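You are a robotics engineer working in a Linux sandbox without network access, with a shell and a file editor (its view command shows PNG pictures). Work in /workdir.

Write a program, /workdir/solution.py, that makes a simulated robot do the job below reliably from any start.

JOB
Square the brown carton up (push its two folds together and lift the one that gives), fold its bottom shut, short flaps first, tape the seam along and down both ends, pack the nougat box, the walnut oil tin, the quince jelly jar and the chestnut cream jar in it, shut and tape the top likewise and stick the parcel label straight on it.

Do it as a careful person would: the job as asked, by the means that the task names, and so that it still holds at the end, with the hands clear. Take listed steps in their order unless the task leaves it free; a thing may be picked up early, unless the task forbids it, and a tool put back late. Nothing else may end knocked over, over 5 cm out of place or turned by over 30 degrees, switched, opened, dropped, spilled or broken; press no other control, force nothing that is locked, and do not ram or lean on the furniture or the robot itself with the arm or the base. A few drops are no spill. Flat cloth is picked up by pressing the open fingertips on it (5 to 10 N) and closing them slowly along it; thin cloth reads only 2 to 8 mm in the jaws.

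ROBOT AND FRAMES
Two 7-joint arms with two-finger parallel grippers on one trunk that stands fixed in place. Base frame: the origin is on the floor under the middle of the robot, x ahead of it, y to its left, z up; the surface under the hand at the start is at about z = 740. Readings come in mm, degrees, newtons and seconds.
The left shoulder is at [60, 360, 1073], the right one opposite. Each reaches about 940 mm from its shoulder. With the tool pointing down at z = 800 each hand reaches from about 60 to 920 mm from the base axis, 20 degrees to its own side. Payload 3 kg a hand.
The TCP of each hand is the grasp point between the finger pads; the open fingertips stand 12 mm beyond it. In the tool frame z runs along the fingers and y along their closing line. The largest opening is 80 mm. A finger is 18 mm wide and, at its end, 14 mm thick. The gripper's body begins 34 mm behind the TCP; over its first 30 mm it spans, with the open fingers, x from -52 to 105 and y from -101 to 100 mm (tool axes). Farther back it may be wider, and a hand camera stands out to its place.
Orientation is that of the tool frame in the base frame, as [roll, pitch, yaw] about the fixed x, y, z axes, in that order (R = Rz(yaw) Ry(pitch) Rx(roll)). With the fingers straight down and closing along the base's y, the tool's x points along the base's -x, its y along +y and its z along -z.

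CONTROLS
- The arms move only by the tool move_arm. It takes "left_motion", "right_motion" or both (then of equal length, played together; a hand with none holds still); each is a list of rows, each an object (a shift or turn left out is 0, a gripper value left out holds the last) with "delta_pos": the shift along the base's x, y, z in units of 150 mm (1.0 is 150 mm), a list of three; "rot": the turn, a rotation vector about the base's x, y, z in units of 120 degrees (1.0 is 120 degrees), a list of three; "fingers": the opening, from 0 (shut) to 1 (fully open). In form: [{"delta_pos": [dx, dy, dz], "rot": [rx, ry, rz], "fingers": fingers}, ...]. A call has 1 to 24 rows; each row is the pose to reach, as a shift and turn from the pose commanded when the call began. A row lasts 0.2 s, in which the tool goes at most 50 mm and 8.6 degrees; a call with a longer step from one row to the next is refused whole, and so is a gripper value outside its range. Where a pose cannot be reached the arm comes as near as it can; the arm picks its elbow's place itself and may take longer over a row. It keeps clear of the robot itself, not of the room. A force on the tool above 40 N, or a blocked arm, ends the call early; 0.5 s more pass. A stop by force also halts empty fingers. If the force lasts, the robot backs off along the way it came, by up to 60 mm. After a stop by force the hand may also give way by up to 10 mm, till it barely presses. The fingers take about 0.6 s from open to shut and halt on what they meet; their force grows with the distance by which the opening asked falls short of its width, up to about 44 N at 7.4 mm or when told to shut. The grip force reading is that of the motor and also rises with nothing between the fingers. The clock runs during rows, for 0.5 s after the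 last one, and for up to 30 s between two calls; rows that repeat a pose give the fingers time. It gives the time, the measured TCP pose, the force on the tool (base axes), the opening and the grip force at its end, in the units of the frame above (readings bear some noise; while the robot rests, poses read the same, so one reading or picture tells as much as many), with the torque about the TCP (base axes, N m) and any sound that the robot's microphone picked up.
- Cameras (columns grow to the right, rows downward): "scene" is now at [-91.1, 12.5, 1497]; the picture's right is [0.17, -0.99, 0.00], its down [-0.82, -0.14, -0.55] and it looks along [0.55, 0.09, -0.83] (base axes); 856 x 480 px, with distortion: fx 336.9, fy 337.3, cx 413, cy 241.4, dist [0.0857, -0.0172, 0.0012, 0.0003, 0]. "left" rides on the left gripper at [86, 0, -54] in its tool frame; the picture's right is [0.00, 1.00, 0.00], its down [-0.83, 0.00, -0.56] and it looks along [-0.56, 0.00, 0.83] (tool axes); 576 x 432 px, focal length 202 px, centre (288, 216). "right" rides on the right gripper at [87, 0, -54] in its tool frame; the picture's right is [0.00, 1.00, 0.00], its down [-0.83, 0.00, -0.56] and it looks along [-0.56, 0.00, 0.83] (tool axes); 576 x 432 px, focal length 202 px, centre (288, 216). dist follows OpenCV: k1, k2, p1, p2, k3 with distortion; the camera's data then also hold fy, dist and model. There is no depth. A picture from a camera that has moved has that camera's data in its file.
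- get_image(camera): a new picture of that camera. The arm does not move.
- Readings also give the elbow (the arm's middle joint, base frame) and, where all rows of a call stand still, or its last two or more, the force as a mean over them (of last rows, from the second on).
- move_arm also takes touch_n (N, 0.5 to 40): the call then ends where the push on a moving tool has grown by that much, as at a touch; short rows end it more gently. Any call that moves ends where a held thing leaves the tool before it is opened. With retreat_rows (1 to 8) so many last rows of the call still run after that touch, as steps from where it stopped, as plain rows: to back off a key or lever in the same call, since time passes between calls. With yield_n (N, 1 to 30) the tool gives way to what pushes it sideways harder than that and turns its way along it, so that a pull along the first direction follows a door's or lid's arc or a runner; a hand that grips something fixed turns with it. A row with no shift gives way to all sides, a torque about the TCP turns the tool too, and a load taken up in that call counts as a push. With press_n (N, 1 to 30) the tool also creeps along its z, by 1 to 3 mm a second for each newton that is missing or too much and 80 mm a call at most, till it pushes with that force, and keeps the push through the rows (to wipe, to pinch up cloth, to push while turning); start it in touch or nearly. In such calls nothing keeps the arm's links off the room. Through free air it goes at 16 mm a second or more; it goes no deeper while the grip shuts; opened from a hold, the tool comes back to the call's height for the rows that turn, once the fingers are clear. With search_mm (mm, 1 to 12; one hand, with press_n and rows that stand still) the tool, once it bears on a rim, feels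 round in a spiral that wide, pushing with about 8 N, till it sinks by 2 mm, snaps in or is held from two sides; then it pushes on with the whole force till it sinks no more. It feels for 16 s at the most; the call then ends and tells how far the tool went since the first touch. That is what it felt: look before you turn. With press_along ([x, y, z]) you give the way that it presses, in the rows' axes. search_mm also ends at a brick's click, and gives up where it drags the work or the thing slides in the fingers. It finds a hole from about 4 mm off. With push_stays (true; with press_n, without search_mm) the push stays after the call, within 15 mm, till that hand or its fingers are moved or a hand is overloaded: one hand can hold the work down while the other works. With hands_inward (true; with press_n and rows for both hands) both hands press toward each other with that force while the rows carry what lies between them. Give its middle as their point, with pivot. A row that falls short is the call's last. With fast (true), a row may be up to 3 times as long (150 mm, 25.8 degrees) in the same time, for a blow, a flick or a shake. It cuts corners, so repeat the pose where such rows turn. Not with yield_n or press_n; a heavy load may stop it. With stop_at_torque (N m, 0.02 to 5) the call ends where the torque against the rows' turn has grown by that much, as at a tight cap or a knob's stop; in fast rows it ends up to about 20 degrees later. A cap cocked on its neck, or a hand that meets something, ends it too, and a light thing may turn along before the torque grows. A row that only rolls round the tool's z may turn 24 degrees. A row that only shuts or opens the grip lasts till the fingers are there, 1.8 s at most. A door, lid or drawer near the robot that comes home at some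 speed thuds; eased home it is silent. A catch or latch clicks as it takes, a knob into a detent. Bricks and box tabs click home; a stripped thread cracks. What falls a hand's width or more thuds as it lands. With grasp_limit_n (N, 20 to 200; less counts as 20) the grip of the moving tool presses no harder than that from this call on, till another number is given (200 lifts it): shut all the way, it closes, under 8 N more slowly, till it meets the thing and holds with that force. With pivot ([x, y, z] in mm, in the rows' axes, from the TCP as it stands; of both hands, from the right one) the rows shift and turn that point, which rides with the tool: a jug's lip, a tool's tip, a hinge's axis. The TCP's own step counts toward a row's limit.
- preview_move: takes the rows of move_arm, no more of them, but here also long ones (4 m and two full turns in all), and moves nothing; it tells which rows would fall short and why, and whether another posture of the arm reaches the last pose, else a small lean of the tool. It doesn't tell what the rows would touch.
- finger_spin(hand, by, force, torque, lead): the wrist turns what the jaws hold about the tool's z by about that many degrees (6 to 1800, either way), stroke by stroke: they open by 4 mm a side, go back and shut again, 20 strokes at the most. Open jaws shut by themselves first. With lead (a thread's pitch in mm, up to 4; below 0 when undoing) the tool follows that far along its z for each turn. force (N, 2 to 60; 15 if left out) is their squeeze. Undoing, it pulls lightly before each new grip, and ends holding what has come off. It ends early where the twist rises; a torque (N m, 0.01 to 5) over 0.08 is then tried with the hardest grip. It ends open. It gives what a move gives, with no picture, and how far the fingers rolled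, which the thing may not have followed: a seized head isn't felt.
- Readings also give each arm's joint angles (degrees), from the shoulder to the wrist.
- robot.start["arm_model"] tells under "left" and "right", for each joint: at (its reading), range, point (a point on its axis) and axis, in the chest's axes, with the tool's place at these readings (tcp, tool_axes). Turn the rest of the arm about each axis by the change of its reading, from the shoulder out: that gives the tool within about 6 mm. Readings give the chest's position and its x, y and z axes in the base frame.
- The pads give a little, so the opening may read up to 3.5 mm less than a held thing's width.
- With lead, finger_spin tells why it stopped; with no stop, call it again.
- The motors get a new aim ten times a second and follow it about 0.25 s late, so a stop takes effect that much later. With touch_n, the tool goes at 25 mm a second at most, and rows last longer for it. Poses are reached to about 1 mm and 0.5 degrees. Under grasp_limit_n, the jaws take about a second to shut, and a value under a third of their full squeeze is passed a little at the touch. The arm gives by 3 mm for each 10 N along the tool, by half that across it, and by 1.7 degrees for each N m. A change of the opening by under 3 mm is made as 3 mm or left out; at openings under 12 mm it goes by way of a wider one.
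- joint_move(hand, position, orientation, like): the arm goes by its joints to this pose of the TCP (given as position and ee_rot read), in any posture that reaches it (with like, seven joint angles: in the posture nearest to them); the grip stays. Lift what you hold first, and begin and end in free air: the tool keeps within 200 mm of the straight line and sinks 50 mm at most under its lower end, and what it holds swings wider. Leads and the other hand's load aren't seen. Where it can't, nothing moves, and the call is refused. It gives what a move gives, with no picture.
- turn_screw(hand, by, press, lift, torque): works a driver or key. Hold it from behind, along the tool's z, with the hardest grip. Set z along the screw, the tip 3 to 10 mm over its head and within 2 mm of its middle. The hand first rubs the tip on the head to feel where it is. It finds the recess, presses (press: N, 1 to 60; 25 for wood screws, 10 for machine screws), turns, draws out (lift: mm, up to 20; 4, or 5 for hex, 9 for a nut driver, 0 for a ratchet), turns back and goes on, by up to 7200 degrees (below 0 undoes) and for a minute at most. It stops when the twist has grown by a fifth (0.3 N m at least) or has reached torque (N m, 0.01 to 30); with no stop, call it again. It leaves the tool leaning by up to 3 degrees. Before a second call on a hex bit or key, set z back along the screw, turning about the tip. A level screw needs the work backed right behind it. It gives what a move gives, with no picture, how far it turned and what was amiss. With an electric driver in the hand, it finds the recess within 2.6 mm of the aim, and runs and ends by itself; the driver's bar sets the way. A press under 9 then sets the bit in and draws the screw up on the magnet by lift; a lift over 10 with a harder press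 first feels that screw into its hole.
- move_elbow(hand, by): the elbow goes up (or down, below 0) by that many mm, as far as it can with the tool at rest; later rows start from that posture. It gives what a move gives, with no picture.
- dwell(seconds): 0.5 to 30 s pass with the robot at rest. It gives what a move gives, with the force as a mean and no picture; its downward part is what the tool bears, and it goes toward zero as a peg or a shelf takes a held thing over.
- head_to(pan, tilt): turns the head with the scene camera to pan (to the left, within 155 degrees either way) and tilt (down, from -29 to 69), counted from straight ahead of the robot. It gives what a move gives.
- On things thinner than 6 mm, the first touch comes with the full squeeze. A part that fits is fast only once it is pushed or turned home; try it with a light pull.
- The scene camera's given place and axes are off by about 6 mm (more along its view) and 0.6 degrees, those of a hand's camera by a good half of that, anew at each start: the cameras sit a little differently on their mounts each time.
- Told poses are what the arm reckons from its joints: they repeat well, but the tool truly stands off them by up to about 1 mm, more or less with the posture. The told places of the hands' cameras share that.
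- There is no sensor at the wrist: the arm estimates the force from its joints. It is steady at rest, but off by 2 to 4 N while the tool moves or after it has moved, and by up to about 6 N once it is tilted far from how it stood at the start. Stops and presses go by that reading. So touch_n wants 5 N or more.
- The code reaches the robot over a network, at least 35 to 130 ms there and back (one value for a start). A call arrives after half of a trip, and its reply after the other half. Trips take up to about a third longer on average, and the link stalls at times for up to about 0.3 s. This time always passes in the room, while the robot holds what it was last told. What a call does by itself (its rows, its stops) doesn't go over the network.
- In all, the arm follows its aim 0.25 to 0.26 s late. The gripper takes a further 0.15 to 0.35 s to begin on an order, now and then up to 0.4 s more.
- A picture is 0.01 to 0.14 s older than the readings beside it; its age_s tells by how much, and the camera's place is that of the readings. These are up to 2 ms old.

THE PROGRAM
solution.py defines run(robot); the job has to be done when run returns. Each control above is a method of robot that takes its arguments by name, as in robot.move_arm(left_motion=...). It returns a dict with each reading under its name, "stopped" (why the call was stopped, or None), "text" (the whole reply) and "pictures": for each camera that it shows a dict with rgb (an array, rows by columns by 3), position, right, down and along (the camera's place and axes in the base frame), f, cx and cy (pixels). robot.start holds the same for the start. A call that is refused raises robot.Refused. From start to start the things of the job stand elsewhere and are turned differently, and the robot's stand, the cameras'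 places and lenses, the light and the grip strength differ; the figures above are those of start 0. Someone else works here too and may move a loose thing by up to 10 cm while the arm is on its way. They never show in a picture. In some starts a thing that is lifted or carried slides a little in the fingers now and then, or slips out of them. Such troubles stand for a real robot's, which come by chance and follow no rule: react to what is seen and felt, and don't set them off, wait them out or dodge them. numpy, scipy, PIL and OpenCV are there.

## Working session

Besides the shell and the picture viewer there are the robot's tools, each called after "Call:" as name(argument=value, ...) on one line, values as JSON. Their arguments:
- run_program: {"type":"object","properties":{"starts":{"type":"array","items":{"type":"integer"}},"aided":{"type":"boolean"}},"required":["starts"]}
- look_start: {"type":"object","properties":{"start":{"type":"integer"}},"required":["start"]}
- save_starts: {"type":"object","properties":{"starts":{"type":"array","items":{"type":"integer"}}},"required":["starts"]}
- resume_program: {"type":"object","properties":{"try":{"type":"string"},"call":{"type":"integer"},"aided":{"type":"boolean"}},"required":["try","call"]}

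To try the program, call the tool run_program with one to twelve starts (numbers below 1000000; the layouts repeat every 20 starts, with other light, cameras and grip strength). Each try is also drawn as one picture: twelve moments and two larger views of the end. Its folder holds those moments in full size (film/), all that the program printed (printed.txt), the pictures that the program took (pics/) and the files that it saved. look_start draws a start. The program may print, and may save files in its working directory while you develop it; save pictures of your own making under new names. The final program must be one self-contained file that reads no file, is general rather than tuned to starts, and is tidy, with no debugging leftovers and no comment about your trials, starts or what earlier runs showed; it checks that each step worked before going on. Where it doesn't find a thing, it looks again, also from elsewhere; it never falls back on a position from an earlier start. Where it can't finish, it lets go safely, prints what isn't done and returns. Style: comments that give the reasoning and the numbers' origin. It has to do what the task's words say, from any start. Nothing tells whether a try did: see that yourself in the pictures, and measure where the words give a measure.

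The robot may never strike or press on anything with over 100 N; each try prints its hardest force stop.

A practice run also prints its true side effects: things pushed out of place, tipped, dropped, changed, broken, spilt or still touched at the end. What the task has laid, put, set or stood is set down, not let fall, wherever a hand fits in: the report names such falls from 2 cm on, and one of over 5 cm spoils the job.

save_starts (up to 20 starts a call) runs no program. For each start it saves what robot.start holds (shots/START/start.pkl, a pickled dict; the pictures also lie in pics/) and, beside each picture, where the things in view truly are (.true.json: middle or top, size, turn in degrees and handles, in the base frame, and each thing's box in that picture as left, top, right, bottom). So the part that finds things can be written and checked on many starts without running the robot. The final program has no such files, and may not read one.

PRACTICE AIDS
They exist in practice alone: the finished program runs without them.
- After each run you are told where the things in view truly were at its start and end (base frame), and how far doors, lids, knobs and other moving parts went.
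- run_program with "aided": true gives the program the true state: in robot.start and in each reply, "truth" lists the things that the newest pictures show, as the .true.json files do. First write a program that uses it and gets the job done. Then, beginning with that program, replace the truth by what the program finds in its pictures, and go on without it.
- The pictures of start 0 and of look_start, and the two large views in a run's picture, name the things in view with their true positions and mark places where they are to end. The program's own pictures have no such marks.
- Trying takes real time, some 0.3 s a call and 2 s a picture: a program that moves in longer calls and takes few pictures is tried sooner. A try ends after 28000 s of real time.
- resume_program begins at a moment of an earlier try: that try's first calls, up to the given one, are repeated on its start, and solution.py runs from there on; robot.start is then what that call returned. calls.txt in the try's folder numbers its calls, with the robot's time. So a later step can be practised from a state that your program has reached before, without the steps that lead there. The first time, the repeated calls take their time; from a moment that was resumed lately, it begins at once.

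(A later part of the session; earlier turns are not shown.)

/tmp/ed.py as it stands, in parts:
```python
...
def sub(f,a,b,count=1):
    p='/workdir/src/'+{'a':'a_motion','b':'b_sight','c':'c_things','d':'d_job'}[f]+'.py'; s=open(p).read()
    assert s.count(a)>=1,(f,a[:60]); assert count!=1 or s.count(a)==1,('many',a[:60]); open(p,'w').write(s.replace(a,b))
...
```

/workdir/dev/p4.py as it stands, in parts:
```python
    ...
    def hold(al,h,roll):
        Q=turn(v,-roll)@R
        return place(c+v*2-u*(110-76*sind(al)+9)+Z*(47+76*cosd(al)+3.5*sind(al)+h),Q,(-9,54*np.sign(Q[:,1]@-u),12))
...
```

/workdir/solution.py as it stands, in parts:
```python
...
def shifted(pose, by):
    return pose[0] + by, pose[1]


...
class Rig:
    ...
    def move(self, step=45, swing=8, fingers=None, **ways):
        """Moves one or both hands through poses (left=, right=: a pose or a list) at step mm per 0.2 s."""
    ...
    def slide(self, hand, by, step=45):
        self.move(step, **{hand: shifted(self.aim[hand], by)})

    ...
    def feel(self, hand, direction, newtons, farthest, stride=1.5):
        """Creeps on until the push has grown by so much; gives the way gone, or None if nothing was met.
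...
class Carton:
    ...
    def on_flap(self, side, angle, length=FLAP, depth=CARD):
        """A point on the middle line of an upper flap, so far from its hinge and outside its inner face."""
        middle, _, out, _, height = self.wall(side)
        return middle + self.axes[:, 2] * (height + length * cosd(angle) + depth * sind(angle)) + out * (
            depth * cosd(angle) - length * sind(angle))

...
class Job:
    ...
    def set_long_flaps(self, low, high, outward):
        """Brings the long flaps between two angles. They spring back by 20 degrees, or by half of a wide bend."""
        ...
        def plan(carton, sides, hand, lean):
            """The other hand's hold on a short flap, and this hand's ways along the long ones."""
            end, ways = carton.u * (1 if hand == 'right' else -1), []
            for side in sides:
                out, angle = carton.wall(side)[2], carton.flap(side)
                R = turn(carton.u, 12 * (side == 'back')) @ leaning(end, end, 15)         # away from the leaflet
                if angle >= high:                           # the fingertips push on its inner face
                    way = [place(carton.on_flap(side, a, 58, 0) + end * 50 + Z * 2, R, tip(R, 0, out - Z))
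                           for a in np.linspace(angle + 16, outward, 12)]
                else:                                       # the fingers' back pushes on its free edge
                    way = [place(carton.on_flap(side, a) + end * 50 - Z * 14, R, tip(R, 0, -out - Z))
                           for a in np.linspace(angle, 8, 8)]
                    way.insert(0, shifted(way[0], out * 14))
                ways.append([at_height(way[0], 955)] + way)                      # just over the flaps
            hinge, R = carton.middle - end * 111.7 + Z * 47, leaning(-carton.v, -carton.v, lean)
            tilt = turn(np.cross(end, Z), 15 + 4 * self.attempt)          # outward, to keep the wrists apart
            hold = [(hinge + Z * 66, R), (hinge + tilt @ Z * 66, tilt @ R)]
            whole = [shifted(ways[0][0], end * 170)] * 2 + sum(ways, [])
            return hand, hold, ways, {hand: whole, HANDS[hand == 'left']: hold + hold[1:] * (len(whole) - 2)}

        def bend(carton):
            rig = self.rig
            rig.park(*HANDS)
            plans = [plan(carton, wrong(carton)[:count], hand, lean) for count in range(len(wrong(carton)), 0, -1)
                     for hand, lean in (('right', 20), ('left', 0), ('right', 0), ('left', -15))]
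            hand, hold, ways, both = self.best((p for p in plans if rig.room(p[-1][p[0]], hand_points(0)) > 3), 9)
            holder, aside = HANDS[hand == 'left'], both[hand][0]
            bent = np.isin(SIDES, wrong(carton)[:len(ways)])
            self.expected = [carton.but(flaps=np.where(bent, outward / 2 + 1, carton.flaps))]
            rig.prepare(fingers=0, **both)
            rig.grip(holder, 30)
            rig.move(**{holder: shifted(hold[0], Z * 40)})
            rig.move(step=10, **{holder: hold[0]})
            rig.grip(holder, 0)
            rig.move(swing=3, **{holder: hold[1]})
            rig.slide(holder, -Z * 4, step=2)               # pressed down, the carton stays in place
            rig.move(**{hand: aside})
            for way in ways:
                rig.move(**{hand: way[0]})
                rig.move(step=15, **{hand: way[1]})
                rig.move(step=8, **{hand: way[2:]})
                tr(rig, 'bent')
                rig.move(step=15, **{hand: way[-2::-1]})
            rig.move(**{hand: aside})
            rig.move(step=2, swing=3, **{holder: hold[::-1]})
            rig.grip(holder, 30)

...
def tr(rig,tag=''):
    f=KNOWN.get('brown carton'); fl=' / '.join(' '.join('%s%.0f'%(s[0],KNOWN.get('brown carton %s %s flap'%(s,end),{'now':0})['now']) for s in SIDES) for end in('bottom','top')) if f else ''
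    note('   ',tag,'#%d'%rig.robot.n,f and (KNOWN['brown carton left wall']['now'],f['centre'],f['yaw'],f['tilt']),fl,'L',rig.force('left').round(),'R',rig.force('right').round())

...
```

```bash
cd /workdir; for d in runs/095_start*; do echo $d; grep -n "ACT bend" -A9 $d/log.txt | grep -E "best|plan (right|left)|bent" | grep -v "(34," | cut -c1-220; done
```

```text
runs/095_start20
401-  best 2 21
402-  plan right (22, True, array([-16., -28.,  10., 137.,   5.,  70.,  -9.]))
403-  plan left (21, False, array([ 42.,   0.,   1., 115.,   4.,  46., -51.]))
404-    bent #535 (89.8, [406.0, -270.0, 793.0], 82.0, 90) f90 r90 b90 l90 / f1 r-1 b-82 l-16 L [ 3. -0. 23.] R [6. 4. 7.]
405-    bent #539 (89.8, [376.0, -285.0, 792.0], 94.0, 90) f90 r90 b90 l90 / f-96 r-1 b-40 l-16 L [-4.  3. 15.] R [-4.  3.  9.]
525-  best 2 20
526-  plan right (20, False, array([ -5., -29.,   1., 139.,   0.,  70.,  -4.]))
527-  plan left (20, False, array([ 35.,  14.,   2.,  97.,   6.,  51., -58.]))
528-    bent #693 (89.8, [375.0, -280.0, 793.0], 90.0, 90) f90 r90 b90 l90 / f-47 r-1 b7 l-16 L [ 2.  1. -1.] R [-2.  3. 12.]
529-    bent #697 (89.8, [376.0, -279.0, 793.0], 89.0, 90) f90 r90 b90 l90 / f9 r-1 b-10 l-16 L [-5.  2.  0.] R [-1.  3. 13.]
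runs/095_start21
423-  best 2 13
424-  plan right (13, False, array([-62., -63.,  42., 145.,  37.,  90., -41.]))
425-  plan left (21, False, array([ 50., -13.,  -2., 130.,   1.,  44., -42.]))
426-    bent #587 (89.7, [325.0, -248.0, 792.0], 83.0, 90) f90 r90 b90 l90 / f0 r0 b-83 l-17 L [ 4.  2. 21.] R [4. 5. 9.]
427-    bent #591 (89.7, [285.0, -272.0, 792.0], 100.0, 90) f90 r90 b90 l90 / f-88 r0 b-40 l-18 L [-5.  0. 20.] R [-4.  4. 10.]
575-  best 2 13
576-  plan right (13, False, array([-62., -63.,  42., 146.,  37.,  90., -40.]))
577-  plan left (22, False, array([ 42.,   0.,  -2., 115.,   5.,  46., -54.]))
578-    bent #769 (89.7, [303.0, -260.0, 792.0], 91.0, 90) f90 r90 b90 l90 / f-43 r-5 b8 l-15 L [ 3.  2. -1.] R [-3.  2. 14.]
579-    bent #773 (89.7, [304.0, -260.0, 792.0], 91.0, 90) f90 r90 b90 l90 / f10 r-5 b-8 l-15 L [-2.  1. -0.] R [-3.  1. 14.]
runs/095_start22
405-  best 1 10
406-  plan right (10, False, array([ -23.,  -16.,    5.,  130.,   22.,   61., -119.]))
407-  plan left (19, False, array([ 56.,  12.,  -5.,  98., -17.,  58.,  58.]))
408-    bent #545 (89.9, [443.0, -258.0, 793.0], 95.0, 90) f90 r90 b90 l90 / f1 r-17 b-95 l-0 L [ 3. -4.  6.] R [ 2.  5. 22.]
409-    bent #549 (89.8, [418.0, -245.0, 792.0], 86.0, 90) f90 r90 b90 l90 / f-102 r-15 b-46 l-0 L [-7. -1.  8.] R [-6. -0. 15.]
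529-  best 2 16
530-  plan right (29, False, array([ -3., -21.,   3., 132.,   1.,  69.,   0.]))
531-  plan left (16, False, array([ 28.,  20.,   5.,  88.,   6.,  54., -63.]))
532-    bent #699 (89.8, [425.0, -249.0, 793.0], 89.0, 90) f90 r90 b90 l90 / f-50 r-3 b8 l-15 L [2. 0. 1.] R [-4.  4. 12.]
533-    bent #703 (89.8, [426.0, -249.0, 793.0], 89.0, 90) f90 r90 b90 l90 / f9 r-3 b-20 l-15 L [-4.  1.  2.] R [-3.  3. 11.]
runs/095_start23
401-  best 1 10
402-  plan right (10, False, array([ -21.,  -13.,    0.,  126.,   21.,   63., -122.]))
403-  plan left (16, False, array([ 53.,  17.,   1.,  92., -19.,  61.,  62.]))
404-    bent #533 (89.9, [445.0, -291.0, 793.0], 98.0, 90) f90 r90 b90 l90 / f1 r-17 b-94 l0 L [ 5. -1.  3.] R [ 5.  3. 23.]
405-    bent #537 (89.8, [412.0, -275.0, 792.0], 85.0, 90) f90 r90 b90 l90 / f-100 r-16 b-46 l0 L [-5. -0.  4.] R [-3.  1. 22.]
500-  best 2 13
501-  plan right (29, False, array([ -2., -20.,  -2., 132.,  -1.,  69.,  -4.]))
502-  plan left (13, False, array([ 31.,  21.,   4.,  87.,   5.,  54., -59.]))
503-    bent #667 (89.8, [423.0, -280.0, 793.0], 91.0, 90) f90 r90 b90 l90 / f-49 r-3 b8 l-15 L [2. 2. 1.] R [-2.  0. 11.]
504-    bent #671 (89.8, [424.0, -279.0, 793.0], 90.0, 90) f90 r90 b90 l90 / f10 r-3 b-17 l-15 L [-2.  2. -2.] R [-0.  1. 11.]
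runs/095_start24
401-  best 2 21
402-  plan right (25, True, array([ -8., -24.,   7., 135.,   3.,  69.,  -3.]))
403-  plan left (21, False, array([ 41.,  -0.,  -2., 116.,   6.,  46., -56.]))
404-    bent #538 (89.8, [426.0, -239.0, 793.0], 82.0, 90) f90 r90 b90 l90 / f1 r0 b-81 l-16 L [ 5. -4. 22.] R [4. 4. 7.]
405-    bent #542 (89.8, [385.0, -262.0, 792.0], 99.0, 90) f90 r90 b90 l90 / f-89 r0 b-39 l-16 L [-4. -2. 20.] R [-2.  2.  7.]
580-  best 2 20
581-  plan right (25, False, array([ -1., -24.,   1., 135.,   0.,  69.,   0.]))
582-  plan left (20, False, array([ 37.,  16.,  -4.,  94.,   9.,  52., -64.]))
583-    bent #739 (89.8, [405.0, -251.0, 793.0], 89.0, 90) f90 r90 b90 l90 / f-43 r-5 b8 l-15 L [ 1. -1.  1.] R [-2.  1. 10.]
584-    bent #743 (89.8, [406.0, -250.0, 793.0], 89.0, 90) f90 r90 b90 l90 / f10 r-5 b-9 l-15 L [-1. -0.  2.] R [-1.  1. 10.]
runs/095_start25
412-  best 5 13
413-  plan right (26, True, array([ -18.,  -12.,  -14.,  125.,   18.,   66., -131.]))
414-  plan left (13, False, array([ 63.,  27.,  -3.,  76., -17.,  68.,  67.]))
415-    bent #566 (89.8, [403.0, -381.0, 792.0], 97.0, 90) f90 r90 b90 l90 / f1 r-17 b-94 l0 L [ 6. -2.  5.] R [ 2.  4. 22.]
430-  best 2 23
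431-  plan right (25, True, array([-29., -25.,  11., 135.,   5.,  70., -21.]))
432-  plan left (23, False, array([ 48.,   5.,   5., 107.,  10.,  56., -41.]))
451-  best 2 21
452-  plan right (25, True, array([-27., -25.,   7., 135.,   3.,  70., -44.]))
453-  plan left (21, False, array([ 65.,   2.,   3., 112.,  -0.,  51.,   1.]))
runs/095_start26
401-  best 1 10
402-  plan right (10, False, array([ -22.,  -14.,    2.,  127.,   21.,   62., -121.]))
403-  plan left (17, False, array([ 54.,  15.,  -0.,  94., -18.,  60.,  61.]))
404-    bent #533 (89.8, [443.0, -282.0, 793.0], 97.0, 90) f90 r90 b90 l90 / f1 r-16 b-95 l-0 L [ 2. -2.  3.] R [ 4.  0. 22.]
405-    bent #537 (89.8, [412.0, -266.0, 792.0], 85.0, 90) f90 r90 b90 l90 / f-99 r-15 b-47 l-0 L [-5. -1.  3.] R [-3.  0. 18.]
526-  best 2 14
527-  plan right (29, False, array([ -2., -21.,  -1., 132.,  -0.,  69.,  -3.]))
528-  plan left (14, False, array([ 30.,  21.,   5.,  88.,   5.,  54., -60.]))
529-    bent #695 (89.8, [422.0, -271.0, 793.0], 90.0, 90) f90 r90 b90 l90 / f-49 r-3 b9 l-15 L [-0.  1.  0.] R [-2.  0. 10.]
530-    bent #699 (89.8, [423.0, -270.0, 793.0], 90.0, 90) f90 r90 b90 l90 / f8 r-3 b-19 l-15 L [-4.  1. -1.] R [-2.  0. 10.]
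runs/095_start30
411-  best 1 10
412-  plan right (10, False, array([ -22.,  -14.,    3.,  127.,   21.,   62., -121.]))
413-  plan left (17, False, array([ 54.,  14.,  -2.,  96., -18.,  60.,  61.]))
414-    bent #554 (89.8, [450.0, -275.0, 792.0], 100.0, 90) f90 r90 b90 l90 / f1 r-18 b-82 l-1 L [ 5. -5.  3.] R [ 6.  2. 25.]
415-    bent #558 (89.8, [407.0, -252.0, 792.0], 83.0, 90) f90 r90 b90 l90 / f-92 r-15 b-40 l-1 L [-2. -4.  6.] R [-6. -0. 26.]
510-  best 2 16
511-  plan right (30, False, array([ -3., -19.,   2., 131.,   1.,  69.,  -2.]))
512-  plan left (16, False, array([ 32.,  20.,   1.,  89.,   7.,  54., -62.]))
513-    bent #686 (89.8, [431.0, -261.0, 792.0], 90.0, 90) f90 r90 b90 l90 / f-46 r-4 b9 l-14 L [ 4. -1. -1.] R [-4.  0. 10.]
514-    bent #690 (89.8, [432.0, -260.0, 793.0], 90.0, 90) f90 r90 b90 l90 / f9 r-4 b-8 l-15 L [-1.  1. -1.] R [-4.  1. 10.]
runs/095_start31
401-  best 1 11
402-  plan right (11, False, array([ -30.,   -8.,    3.,  121.,   21.,   66., -129.]))
403-  plan left (15, False, array([ 60.,  27.,  -4.,  76., -16.,  67.,  63.]))
404-    bent #539 (89.8, [442.0, -349.0, 793.0], 97.0, 90) f90 r90 b90 l90 / f1 r-16 b-96 l0 L [ 2. -2.  4.] R [ 4.  2. 21.]
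405-    bent #543 (89.8, [414.0, -336.0, 792.0], 87.0, 90) f90 r90 b90 l90 / f-100 r-15 b-47 l0 L [-4. -2.  4.] R [-3. -2. 19.]
500-  best 5 22
501-  plan right (33, True, array([ -18.,   10.,   -5.,   99.,   21.,   67., -123.]))
502-  plan left (22, False, array([ 56.,  27.,   2.,  77., -19.,  67.,  64.]))
503-    bent #672 (89.8, [422.0, -340.0, 793.0], 90.0, 90) f90 r90 b90 l90 / f-49 r-15 b8 l0 L [-2.  0.  5.] R [ 3. -3.  1.]
514-  best 2 28
515-  plan right (30, True, array([-26., -20.,  13., 130.,   5.,  69., -16.]))
516-  plan left (28, False, array([ 59.,  -7.,  -0., 122.,  10.,  53., -36.]))
517-    bent #702 (89.8, [423.0, -339.0, 793.0], 90.0, 90) f90 r90 b90 l90 / f8 r-3 b-20 l-19 L [-2.  1. -2.] R [-3. -2. 11.]
528-  best 1 15
529-  plan right (15, False, array([ -35.,  -14.,    5.,  124.,   14.,   78., -125.]))
530-  plan left (22, False, array([ 56.,  26.,   1.,  77., -19.,  67.,  63.]))
531-    bent #731 (89.8, [423.0, -337.0, 793.0], 90.0, 90) f90 r90 b90 l90 / f-28 r-23 b-20 l-5 L [-2.  2.  6.] R [ 2. -2.  3.]
runs/095_start32
runs/095_start34
runs/095_start35
442-  best 1 10
443-  plan right (10, False, array([ -16.,  -18.,    4.,  132.,   22.,   60., -115.]))
444-  plan left (18, False, array([ 46.,   4.,   3., 109., -19.,  56.,  60.]))
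445-    bent #622 (89.8, [434.0, -210.0, 793.0], 97.0, 90) f90 r90 b90 l90 / f1 r-16 b-93 l0 L [ 5. -4.  5.] R [ 4.  4. 20.]
446-    bent #626 (89.8, [408.0, -199.0, 792.0], 88.0, 90) f90 r90 b90 l90 / f-100 r-16 b-46 l0 L [-4. -4.  6.] R [-4. -2. 14.]
566-  best 2 22
567-  plan right (28, False, array([  4., -21.,   2., 132.,   1.,  69.,   5.]))
568-  plan left (22, False, array([ 25.,  12.,   4.,  99.,   8.,  51., -67.]))
569-    bent #775 (89.8, [415.0, -201.0, 793.0], 91.0, 90) f90 r90 b90 l90 / f-50 r-3 b8 l-15 L [ 2. -1. -1.] R [-3.  2. 11.]
570-    bent #779 (89.8, [417.0, -200.0, 793.0], 90.0, 90) f90 r90 b90 l90 / f9 r-3 b-19 l-15 L [-2. -0. -2.] R [-2.  2. 12.]
```

```bash
cd /workdir; cat dev/ed.py; cat dev/t_flip.py; python3 - <<'E'
exec(open('/workdir/dev/ed.py').read())
sub('d',"""                rig.move(step=8, **{hand: way[2:]})
""","""                tr(rig, 'pre')
                for k in range(2, len(way), 2): rig.move(step=8, **{hand: way[k:k + 2]}); tr(rig, 'k%d' % k)
""")
E
dev/rs 095_start25 5 until=6 call=580; cat >> solution.py <<'E'
Job.pack=lambda self:self.set_long_flaps(-90,-35,outward=-100)
E
grep -n "took" runs/095_start25/log.txt | head -3
```

```text
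import re
def sub(f,a,b,count=1):
    p='/workdir/src/'+{'a':'a_motion','b':'b_sight','c':'c_things','d':'d_job'}[f]+'.py'; s=open(p).read()
    assert s.count(a)>=1,(f,a[:60]); assert count!=1 or s.count(a)==1,('many',a[:60]); open(p,'w').write(s.replace(a,b))
def span(f,a,z,b):
    p='/workdir/src/'+{'a':'a_motion','b':'b_sight','c':'c_things','d':'d_job'}[f]+'.py'; s=open(p).read()
    i=s.index(a); j=s.index(z,i); open(p,'w').write(s[:i]+b+s[j:])
def run(robot):
    global on_gun
    try:
        job,_=boot(robot); real=on_gun; stand=job.gun_stand
        job.rig.park("left"); job.things[GUN].stance=1; job.eyes.spot=lambda *a,**k:True
        on_gun=lambda s,g:real(s,(g[0]*(1,-1,1),g[1])); SQUEEZE[GUN,0]=(0,22)
        job.turn_gun_over([(stand[0],stand[1]-25)])
        on_gun=real; del SQUEEZE[GUN,0]; del job.eyes.spot; job.eyes.lost.add(GUN)
        job.eyes.overview(stand[0],200)
        job.move_gun([stand]); gun_note(job.rig,'end')
    except Exception: note(traceback.format_exc()[-900:])
095_start25 call 550
36:  took walnut oil tin 35.6 37.4 [ 0. -0.  2.]
47:  took tape gun 22.1 36.9 [-2. -1.  3.]
191:  took tape gun 22.1 36.7 [-1.  2.  0.]
```

View /workdir/runs/095_start25/film.png

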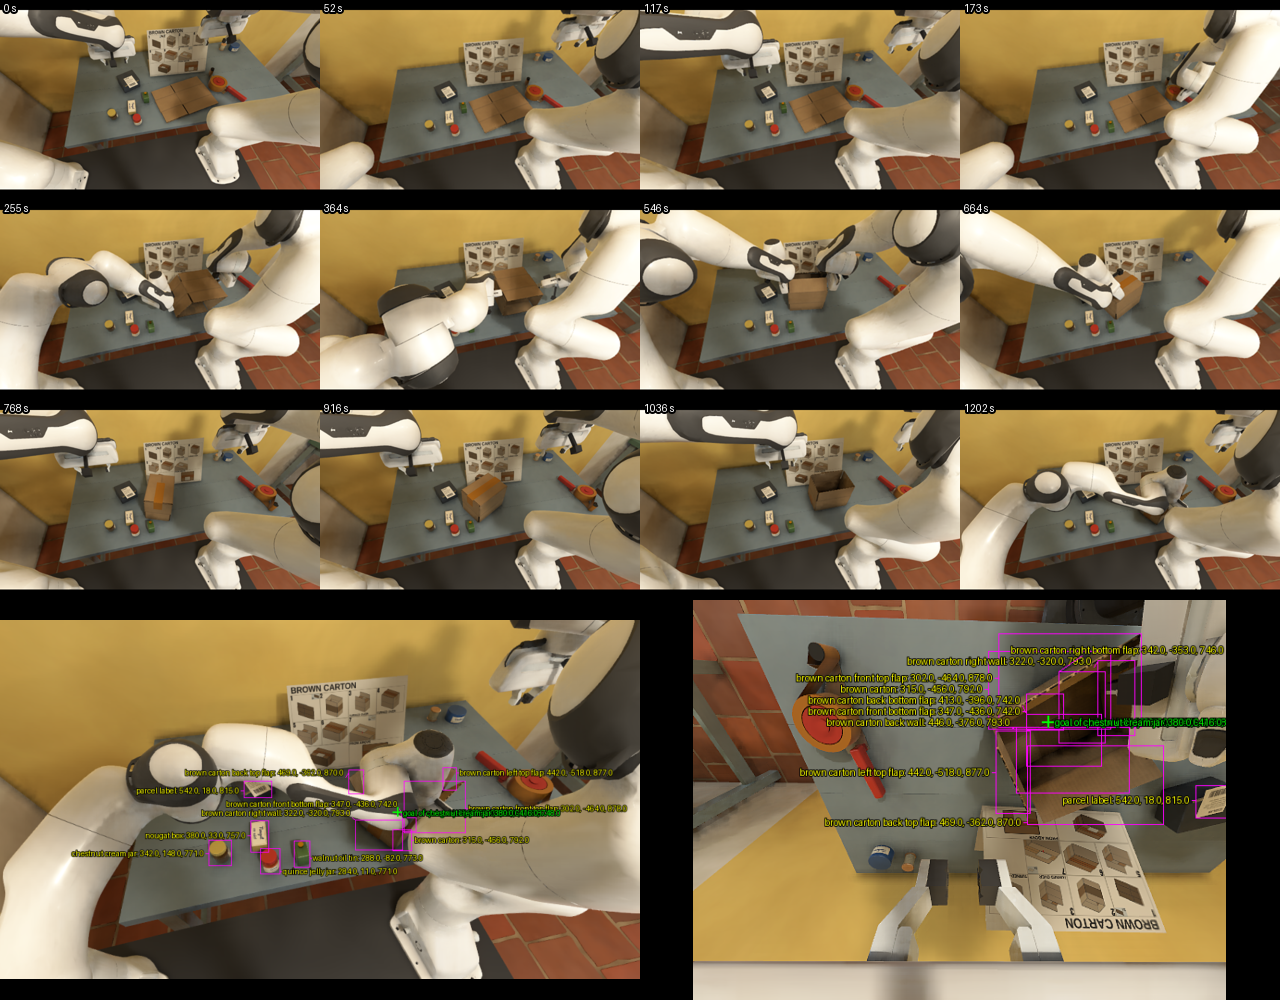

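Call:
resume_program(try="095_start25", call=580, aided=true)

```text
start 25: the program ran to its end; ended at 1184 s after 60 calls; force stops 2, the hardest at 52 N; side effects: none; picture: runs/096_start25/film.png
truly, at the start (base frame, mm): brown carton middle [389.0, -236.0, 742.0], turned -78.0 degrees; nougat box middle [380.0, 33.0, 757.0], turned 178.0 degrees; brown carton inside top [345.0, -246.0, 818.0], turned -78.0 degrees; walnut oil tin middle [429.0, -63.0, 773.0], turned 1.0 degrees; quince jelly jar middle [284.0, 11.0, 771.0], turned -72.0 degrees; chestnut cream jar middle [342.0, 148.0, 771.0], turned 40.0 degrees; parcel label middle [542.0, 18.0, 815.0], turned -68.0 degrees; label feeder middle [577.0, 32.0, 777.0], turned -68.0 degrees; brown carton back wall middle [420.0, -383.0, 751.0], turned to 178.0 degrees (shut 90.0, open 0.0); brown carton back top flap middle [506.0, -365.0, 751.0], turned to 0.0 degrees (shut 90.0, open 0.0); red tape gun middle [427.0, -587.0, 769.0], turned 25.0 degrees; brown carton back bottom flap middle [333.0, -401.0, 751.0], turned to 0.0 degrees (shut 90.0, open 0.0); leaflet middle [717.0, -340.0, 873.0], turned -93.0 degrees; brown carton left top flap middle [464.0, -184.0, 748.0], turned to 0.0 degrees (shut 90.0, open 0.0); brown carton left wall middle [381.0, -202.0, 748.0], turned to 2.0 degrees (shut 90.0, open 0.0); brown carton front top flap middle [475.0, -218.0, 742.0], turned to 0.0 degrees (shut 90.0, open 0.0)
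truly, at the end (base frame, mm): brown carton middle [629.0, -307.0, 866.0], turned 92.0 degrees; nougat box middle [380.0, 33.0, 757.0], turned 178.0 degrees; brown carton inside top [553.0, -309.0, 911.0], turned 92.0 degrees; walnut oil tin middle [288.0, -82.0, 773.0], turned 1.0 degrees; quince jelly jar middle [284.0, 11.0, 771.0], turned -72.0 degrees; chestnut cream jar middle [342.0, 148.0, 771.0], turned 40.0 degrees; parcel label middle [542.0, 18.0, 815.0], turned -68.0 degrees; brown carton left bottom flap middle [555.0, -383.0, 913.0], turned to 89.7 degrees (shut 90.0, open 0.0); brown carton right bottom flap middle [550.0, -236.0, 913.0], turned to 89.7 degrees (shut 90.0, open 0.0); brown carton left wall middle [556.0, -421.0, 866.0], turned to 89.7 degrees (shut 90.0, open 0.0); brown carton right wall middle [549.0, -197.0, 866.0], turned to 89.7 degrees (shut 90.0, open 0.0); brown carton back bottom flap middle [514.0, -310.0, 917.0], turned to 90.0 degrees (shut 90.0, open 0.0); label feeder middle [577.0, 32.0, 777.0], turned -68.0 degrees; brown carton front bottom flap middle [591.0, -308.0, 917.0], turned to 90.0 degrees (shut 90.0, open 0.0); brown carton back wall middle [476.0, -312.0, 866.0], turned to 90.3 degrees (shut 90.0, open 0.0); brown carton left top flap middle [556.0, -421.0, 782.0], turned to 0.1 degrees (shut 90.0, open 0.0)
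truly, parts that move: brown carton back wall turns from 90 (shut) to 0 (open) degrees: 178 at the start, 47.7 to 178 on the way, 90.3 at the end; brown carton back top flap turns from 90 (shut) to 0 (open) degrees: 0 at the start, -2.7 to 2.3 on the way, -0.9 at the end; brown carton back bottom flap turns from 90 (shut) to 0 (open) degrees: 0 at the start, -2.3 to 90.3 on the way, 90 at the end; brown carton left top flap turns from 90 (shut) to 0 (open) degrees: 0 at the start, 0 to 0.1 on the way, 0.1 at the end; brown carton left wall turns from 90 (shut) to 0 (open) degrees: 2 at the start, 2 to 132.3 on the way, 89.7 at the end; brown carton front top flap turns from 90 (shut) to 0 (open) degrees: 0 at the start, 0 to 6.4 on the way, 1.9 at the end; brown carton front bottom flap turns from 90 (shut) to 0 (open) degrees: 0 at the start, -0.9 to 90.2 on the way, 90 at the end; brown carton left bottom flap turns from 90 (shut) to 0 (open) degrees: 0 at the start, 0 to 106 on the way, 89.7 at the end
While trying to bend the long flaps: neither arm finds a way
While trying to bend the long flaps: neither arm finds a way
While trying to bend the long flaps: neither arm finds a way
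While trying to bend the long flaps: neither arm finds a way
While trying to bend the long flaps: neither arm finds a way
```

```bash
cd /workdir; dev/rs 095_start24 5 until=6; cat >> solution.py <<'E'
Job.pack=lambda self:self.set_long_flaps(-90,-35,outward=-100)
E
```

```text
095_start24 call 522
```

Call:
resume_program(try="095_start24", call=522, aided=true)

```text
start 24: the program ran to its end; ended at 1040 s after 54 calls; force stops 0; side effects: none; picture: runs/097_start24/film.png
truly, at the start (base frame, mm): brown carton middle [385.0, -75.0, 742.0], turned -90.0 degrees; nougat box middle [411.0, 174.0, 757.0], turned -61.0 degrees; brown carton inside top [340.0, -75.0, 818.0], turned -90.0 degrees; walnut oil tin middle [371.0, 79.0, 773.0], turned -101.0 degrees; quince jelly jar middle [264.0, 184.0, 771.0], turned 156.0 degrees; chestnut cream jar middle [355.0, 313.0, 771.0], turned -39.0 degrees; parcel label middle [493.0, 160.0, 815.0], turned -90.0 degrees; label feeder middle [531.0, 160.0, 777.0], turned -90.0 degrees; leaflet middle [734.0, -150.0, 873.0], turned -90.0 degrees; brown carton back top flap middle [474.0, -225.0, 751.0], turned to 0.0 degrees (shut 90.0, open 0.0); brown carton front top flap middle [474.0, -75.0, 742.0], turned to 0.0 degrees (shut 90.0, open 0.0); brown carton left top flap middle [470.0, -40.0, 748.0], turned to 0.0 degrees (shut 90.0, open 0.0); brown carton back wall middle [385.0, -225.0, 751.0], turned to 178.0 degrees (shut 90.0, open 0.0); brown carton left wall middle [385.0, -40.0, 748.0], turned to 2.0 degrees (shut 90.0, open 0.0); brown carton left bottom flap middle [300.0, -40.0, 748.0], turned to 0.0 degrees (shut 90.0, open 0.0); brown carton back bottom flap middle [296.0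, -225.0, 751.0], turned to 0.0 degrees (shut 90.0, open 0.0)
truly, at the end (base frame, mm): brown carton middle [405.0, -249.0, 792.0], turned 89.0 degrees; nougat box middle [411.0, 174.0, 757.0], turned -61.0 degrees; brown carton inside top [482.0, -250.0, 748.0], turned 89.0 degrees; walnut oil tin middle [371.0, 79.0, 773.0], turned -101.0 degrees; quince jelly jar middle [264.0, 184.0, 771.0], turned 156.0 degrees; chestnut cream jar middle [355.0, 313.0, 771.0], turned -39.0 degrees; parcel label middle [493.0, 160.0, 815.0], turned -90.0 degrees; brown carton right top flap middle [483.0, -134.0, 877.0], turned to -6.0 degrees (shut 90.0, open 0.0); brown carton left top flap middle [481.0, -364.0, 877.0], turned to -3.8 degrees (shut 90.0, open 0.0); label feeder middle [531.0, 160.0, 777.0], turned -90.0 degrees; brown carton right wall middle [483.0, -138.0, 793.0], turned to 89.8 degrees (shut 90.0, open 0.0); brown carton left wall middle [481.0, -362.0, 793.0], turned to 89.8 degrees (shut 90.0, open 0.0); brown carton front top flap middle [379.0, -249.0, 871.0], turned to -42.4 degrees (shut 90.0, open 0.0); red tape gun middle [434.0, -753.0, 769.0], turned -166.0 degrees; brown carton back top flap middle [582.0, -251.0, 873.0], turned to -38.1 degrees (shut 90.0, open 0.0)
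truly, parts that move: brown carton back top flap turns from 90 (shut) to 0 (open) degrees: 0 at the start, -78.8 to 2.7 on the way, -38.1 at the end; brown carton front top flap turns from 90 (shut) to 0 (open) degrees: 0 at the start, -87.5 to 6.6 on the way, -42.4 at the end; brown carton left top flap turns from 90 (shut) to 0 (open) degrees: 0 at the start, -17.4 to 0 on the way, -3.8 at the end; brown carton back wall turns from 90 (shut) to 0 (open) degrees: 178 at the start, 47.8 to 178 on the way, 90.2 at the end; brown carton left wall turns from 90 (shut) to 0 (open) degrees: 2 at the start, 2 to 132.2 on the way, 89.8 at the end; brown carton left bottom flap turns from 90 (shut) to 0 (open) degrees: 0 at the start, -0.1 to 109.7 on the way, 89.7 at the end; brown carton back bottom flap turns from 90 (shut) to 0 (open) degrees: 0 at the start, -1.5 to 90 on the way, 89.9 at the end; brown carton front bottom flap turns from 90 (shut) to 0 (open) degrees: 0 at the start, -1.5 to 90.2 on the way, 89.9 at the end
```

```bash
cd /workdir; grep -vE "check|plan" runs/097*/log.txt | cut -c1-200
```

```text
  carton [ 482.7 -250.8  -90.3   90.2    0.     0.5    1.2   -1.2] 0.73 0.86 ERR [ 1.7 -1.3] -0.3 0.4 [-1.   0.5  0.5 -1.2]
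== 5 pack the goods #532 13s
ACT bend the long flaps bend #532
  best 2 21
    pre #547 (89.8, [406.0, -247.0, 804.0], 90.0, 90) f90 r90 b90 l90 / f1 r-0 b1 l-8 L [-1. -2.  1.] R [ 1. -1.  7.]
    k2 #548 (89.8, [407.0, -245.0, 805.0], 89.0, 90) f90 r90 b90 l90 / f1 r-0 b-3 l-8 L [-1. -4.  2.] R [ 1. -1.  7.]
    k4 #549 (89.8, [418.0, -238.0, 802.0], 85.0, 90) f90 r90 b90 l90 / f1 r-0 b-7 l-11 L [-4. -4.  3.] R [4. 3. 6.]
    k6 #550 (89.8, [430.0, -235.0, 794.0], 80.0, 90) f90 r90 b90 l90 / f1 r-0 b-10 l-16 L [-6. -5.  4.] R [5. 5. 6.]
    k8 #551 (89.8, [431.0, -235.0, 793.0], 80.0, 90) f90 r90 b90 l90 / f1 r-0 b-30 l-17 L [-4. -5. 14.] R [6. 5. 5.]
    k10 #552 (89.8, [428.0, -237.0, 793.0], 81.0, 90) f90 r90 b90 l90 / f1 r-0 b-65 l-17 L [ 2. -5. 16.] R [5. 4. 6.]
    k12 #553 (89.8, [428.0, -237.0, 793.0], 81.0, 90) f90 r90 b90 l90 / f1 r-0 b-79 l-17 L [ 5. -4. 24.] R [5. 4. 6.]
    bent #553 (89.8, [428.0, -237.0, 793.0], 81.0, 90) f90 r90 b90 l90 / f1 r-0 b-79 l-17 L [ 5. -4. 24.] R [5. 4. 6.]
    pre #556 (89.8, [410.0, -245.0, 805.0], 89.0, 89) f90 r90 b90 l90 / f1 r-0 b-38 l-8 L [ 1. -2.  1.] R [ 4. -2.  6.]
    k2 #557 (89.8, [405.0, -245.0, 806.0], 91.0, 89) f90 r90 b90 l90 / f-8 r-0 b-38 l-9 L [ 3. -3. -0.] R [2. 0. 8.]
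    k4 #558 (89.8, [398.0, -246.0, 805.0], 94.0, 88) f90 r90 b90 l90 / f-14 r-0 b-38 l-11 L [ 5. -2.  5.] R [-1.  4.  8.]
    k6 #559 (89.8, [384.0, -259.0, 794.0], 99.0, 90) f90 r90 b90 l90 / f-14 r-0 b-38 l-16 L [ 5. -4.  4.] R [-3.  3.  7.]
    k8 #560 (89.8, [382.0, -262.0, 792.0], 100.0, 90) f90 r90 b90 l90 / f-25 r-0 b-38 l-17 L [ 5. -2. 15.] R [-4.  3.  7.]
    k10 #561 (89.8, [382.0, -262.0, 792.0], 100.0, 90) f90 r90 b90 l90 / f-56 r-0 b-38 l-17 L [-4. -2. 20.] R [-3.  3.  7.]
    k12 #562 (89.8, [385.0, -261.0, 792.0], 99.0, 90) f90 r90 b90 l90 / f-88 r-0 b-38 l-17 L [-5. -1. 20.] R [-3.  2.  6.]
    bent #562 (89.8, [385.0, -261.0, 792.0], 99.0, 90) f90 r90 b90 l90 / f-88 r-0 b-38 l-17 L [-5. -1. 20.] R [-3.  2.  6.]
  carton [ 483.2 -250.9  -90.5   89.8  -43.    -4.7  -37.3   -8.3] 0.78 0.9 ERR [ 1.2 -1.1] 0.5 0.0 [-0.6 -0.9  0.8 -2.3]
     #576 (89.8, [405.0, -249.0, 792.0], 89.0, 90) f90 r90 b90 l90 / f-42 r-6 b-38 l-4 L [ 0. -2.  1.] R [ 2. -1. -0.]
```

```bash
cd /workdir; python3 - <<'E'
exec(open('/workdir/dev/ed.py').read())
sub('d',"""            rig.move(swing=3, **{holder: hold[1]})
            rig.slide(holder, -Z * 4, step=2)               # pressed down, the carton stays in place
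""","""            down = Z * (rig.feel(holder, -Z, 15, 12, stride=2) or 12)     # pressed down, the carton stays in place
            tr(rig, 'pressed %s' % down)
            rig.move(swing=3, **{holder: shifted(hold[1], -down)})
""")
sub('d',"""            rig.move(step=2, swing=3, **{holder: hold[::-1]})
""","""            rig.move(step=2, swing=3, **{holder: [shifted(hold[0], -down), hold[0]]})
""")
sub('d',"carton.on_flap(side, a, 58, 0)","carton.on_flap(side, a, 64, 0)")
E
dev/rs 095_start24 5 until=6; cat >> solution.py <<'E'
Job.pack=lambda self:self.set_long_flaps(-90,-35,outward=-100)
E
```

```text
095_start24 call 522
```

Call:
resume_program(try="095_start24", call=522, aided=true)

```text
start 24: the program ran to its end; ended at 1044 s after 58 calls; force stops 0; side effects: none; picture: runs/098_start24/film.png
truly, at the start (base frame, mm): brown carton middle [385.0, -75.0, 742.0], turned -90.0 degrees; nougat box middle [411.0, 174.0, 757.0], turned -61.0 degrees; brown carton inside top [340.0, -75.0, 818.0], turned -90.0 degrees; walnut oil tin middle [371.0, 79.0, 773.0], turned -101.0 degrees; quince jelly jar middle [264.0, 184.0, 771.0], turned 156.0 degrees; chestnut cream jar middle [355.0, 313.0, 771.0], turned -39.0 degrees; parcel label middle [493.0, 160.0, 815.0], turned -90.0 degrees; label feeder middle [531.0, 160.0, 777.0], turned -90.0 degrees; leaflet middle [734.0, -150.0, 873.0], turned -90.0 degrees; brown carton back top flap middle [474.0, -225.0, 751.0], turned to 0.0 degrees (shut 90.0, open 0.0); brown carton front top flap middle [474.0, -75.0, 742.0], turned to 0.0 degrees (shut 90.0, open 0.0); brown carton left top flap middle [470.0, -40.0, 748.0], turned to 0.0 degrees (shut 90.0, open 0.0); brown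 carton back wall middle [385.0, -225.0, 751.0], turned to 178.0 degrees (shut 90.0, open 0.0); brown carton left wall middle [385.0, -40.0, 748.0], turned to 2.0 degrees (shut 90.0, open 0.0); brown carton left bottom flap middle [300.0, -40.0, 748.0], turned to 0.0 degrees (shut 90.0, open 0.0); brown carton back bottom flap middle [296.0, -225.0, 751.0], turned to 0.0 degrees (shut 90.0, open 0.0)
truly, at the end (base frame, mm): brown carton middle [405.0, -250.0, 792.0], turned 90.0 degrees; nougat box middle [411.0, 174.0, 757.0], turned -61.0 degrees; brown carton inside top [482.0, -251.0, 748.0], turned 90.0 degrees; walnut oil tin middle [371.0, 79.0, 773.0], turned -101.0 degrees; quince jelly jar middle [264.0, 184.0, 771.0], turned 156.0 degrees; chestnut cream jar middle [355.0, 313.0, 771.0], turned -39.0 degrees; parcel label middle [493.0, 160.0, 815.0], turned -90.0 degrees; brown carton left top flap middle [481.0, -366.0, 877.0], turned to -5.0 degrees (shut 90.0, open 0.0); brown carton right top flap middle [483.0, -139.0, 877.0], turned to 0.0 degrees (shut 90.0, open 0.0); label feeder middle [531.0, 160.0, 777.0], turned -90.0 degrees; brown carton left wall middle [481.0, -362.0, 792.0], turned to 89.8 degrees (shut 90.0, open 0.0); brown carton right wall middle [483.0, -139.0, 792.0], turned to 89.8 degrees (shut 90.0, open 0.0); brown carton front top flap middle [376.0, -250.0, 868.0], turned to -49.6 degrees (shut 90.0, open 0.0); red tape gun middle [434.0, -753.0, 769.0], turned -166.0 degrees; brown carton back top flap middle [589.0, -251.0, 866.0], turned to -53.0 degrees (shut 90.0, open 0.0)
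truly, parts that move: brown carton back top flap turns from 90 (shut) to 0 (open) degrees: 0 at the start, -107 to 0.7 on the way, -53 at the end; brown carton front top flap turns from 90 (shut) to 0 (open) degrees: 0 at the start, -100.3 to 1 on the way, -49.6 at the end; brown carton left top flap turns from 90 (shut) to 0 (open) degrees: 0 at the start, -19.5 to 0.4 on the way, -5 at the end; brown carton back wall turns from 90 (shut) to 0 (open) degrees: 178 at the start, 90.2 to 178 on the way, 90.2 at the end; brown carton left wall turns from 90 (shut) to 0 (open) degrees: 2 at the start, 2 to 89.8 on the way, 89.8 at the end; brown carton left bottom flap turns from 90 (shut) to 0 (open) degrees: 0 at the start, 0 to 89.7 on the way, 89.7 at the end; brown carton back bottom flap turns from 90 (shut) to 0 (open) degrees: 0 at the start, 0 to 90 on the way, 90 at the end; brown carton right top flap turns from 90 (shut) to 0 (open) degrees: 0 at the start, 0 to 0 on the way, 0 at the end
```

```bash
cd /workdir; grep -vE "check|plan" runs/098*/log.txt | cut -c1-200
```

```text
  carton [ 482.6 -251.   -90.4   90.2    0.1    0.3    1.2   -1.7] 0.73 0.86 ERR [ 1.6 -1.5] -0.4 0.4 [-0.9  0.3  0.5 -1.7]
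== 5 pack the goods #532 12s
ACT bend the long flaps bend #532
  best 2 21
    pressed [ 0.  0. 10.] #547 (89.8, [406.0, -250.0, 793.0], 89.0, 90) f90 r90 b90 l90 / f1 r0 b1 l0 L [ 1. -2.  1.] R [-9. -2. 25.]
    pre #551 (89.8, [407.0, -251.0, 794.0], 89.0, 90) f90 r90 b90 l90 / f1 r0 b1 l-14 L [ 0. -2.  2.] R [-6. -2. 21.]
    k2 #552 (89.8, [407.0, -251.0, 795.0], 89.0, 90) f90 r90 b90 l90 / f1 r0 b-2 l-14 L [-1. -2.  1.] R [-6. -2. 21.]
    k4 #553 (89.8, [414.0, -242.0, 794.0], 86.0, 90) f90 r90 b90 l90 / f1 r0 b-13 l-17 L [-3. -2.  6.] R [-5.  2. 21.]
    k6 #554 (89.8, [416.0, -242.0, 793.0], 85.0, 90) f90 r90 b90 l90 / f1 r0 b-32 l-18 L [-1. -2.  9.] R [-2.  3. 19.]
    k8 #555 (89.8, [415.0, -242.0, 793.0], 86.0, 90) f90 r90 b90 l90 / f1 r0 b-56 l-18 L [ 2. -3. 10.] R [-3.  2. 20.]
    k10 #556 (89.8, [413.0, -244.0, 792.0], 87.0, 90) f90 r90 b90 l90 / f1 r0 b-84 l-17 L [ 1.  0. 10.] R [-1.  2. 19.]
    k12 #557 (89.8, [413.0, -244.0, 792.0], 87.0, 90) f90 r90 b90 l90 / f1 r0 b-107 l-17 L [ 3. -1. 10.] R [-1.  2. 19.]
    bent #557 (89.8, [413.0, -244.0, 792.0], 87.0, 90) f90 r90 b90 l90 / f1 r0 b-107 l-17 L [ 3. -1. 10.] R [-1.  2. 19.]
    pre #560 (89.8, [410.0, -248.0, 796.0], 89.0, 90) f90 r90 b90 l90 / f1 r0 b-53 l-13 L [ 0. -1.  1.] R [ 0. -1. 18.]
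    k2 #561 (89.8, [408.0, -249.0, 797.0], 89.0, 90) f90 r90 b90 l90 / f-5 r0 b-53 l-13 L [ 2. -2.  3.] R [ 1. -2. 18.]
    k4 #562 (89.8, [399.0, -250.0, 795.0], 93.0, 90) f90 r90 b90 l90 / f-14 r0 b-53 l-17 L [ 5. -2.  4.] R [ 2.  2. 16.]
    k6 #563 (89.8, [398.0, -250.0, 792.0], 94.0, 90) f90 r90 b90 l90 / f-32 r0 b-53 l-20 L [ 3. -0.  9.] R [ 2.  4. 16.]
    k8 #564 (89.8, [399.0, -250.0, 792.0], 93.0, 90) f90 r90 b90 l90 / f-59 r0 b-53 l-20 L [-0. -1. 10.] R [ 1.  2. 16.]
    k10 #565 (89.8, [400.0, -250.0, 792.0], 93.0, 90) f90 r90 b90 l90 / f-86 r0 b-53 l-19 L [-1.  1.  6.] R [ 0.  2. 16.]
    k12 #566 (89.8, [401.0, -249.0, 792.0], 92.0, 90) f90 r90 b90 l90 / f-100 r0 b-53 l-19 L [-2. -0.  9.] R [-0.  2. 17.]
    bent #566 (89.8, [401.0, -249.0, 792.0], 92.0, 90) f90 r90 b90 l90 / f-100 r0 b-53 l-19 L [-2. -0.  9.] R [-0.  2. 17.]
  carton [ 483.2 -251.5  -90.5   89.9  -50.2   -5.6  -50.6   -1.8] 0.81 0.89 ERR [ 1.2 -1. ] -0.5 0.1 [-0.6 -0.6  2.4 -1.8]
     #580 (89.8, [405.0, -250.0, 792.0], 90.0, 90) f90 r90 b90 l90 / f-50 r0 b-53 l-5 L [ 2. -2.  2.] R [ 2. -1. -0.]
```

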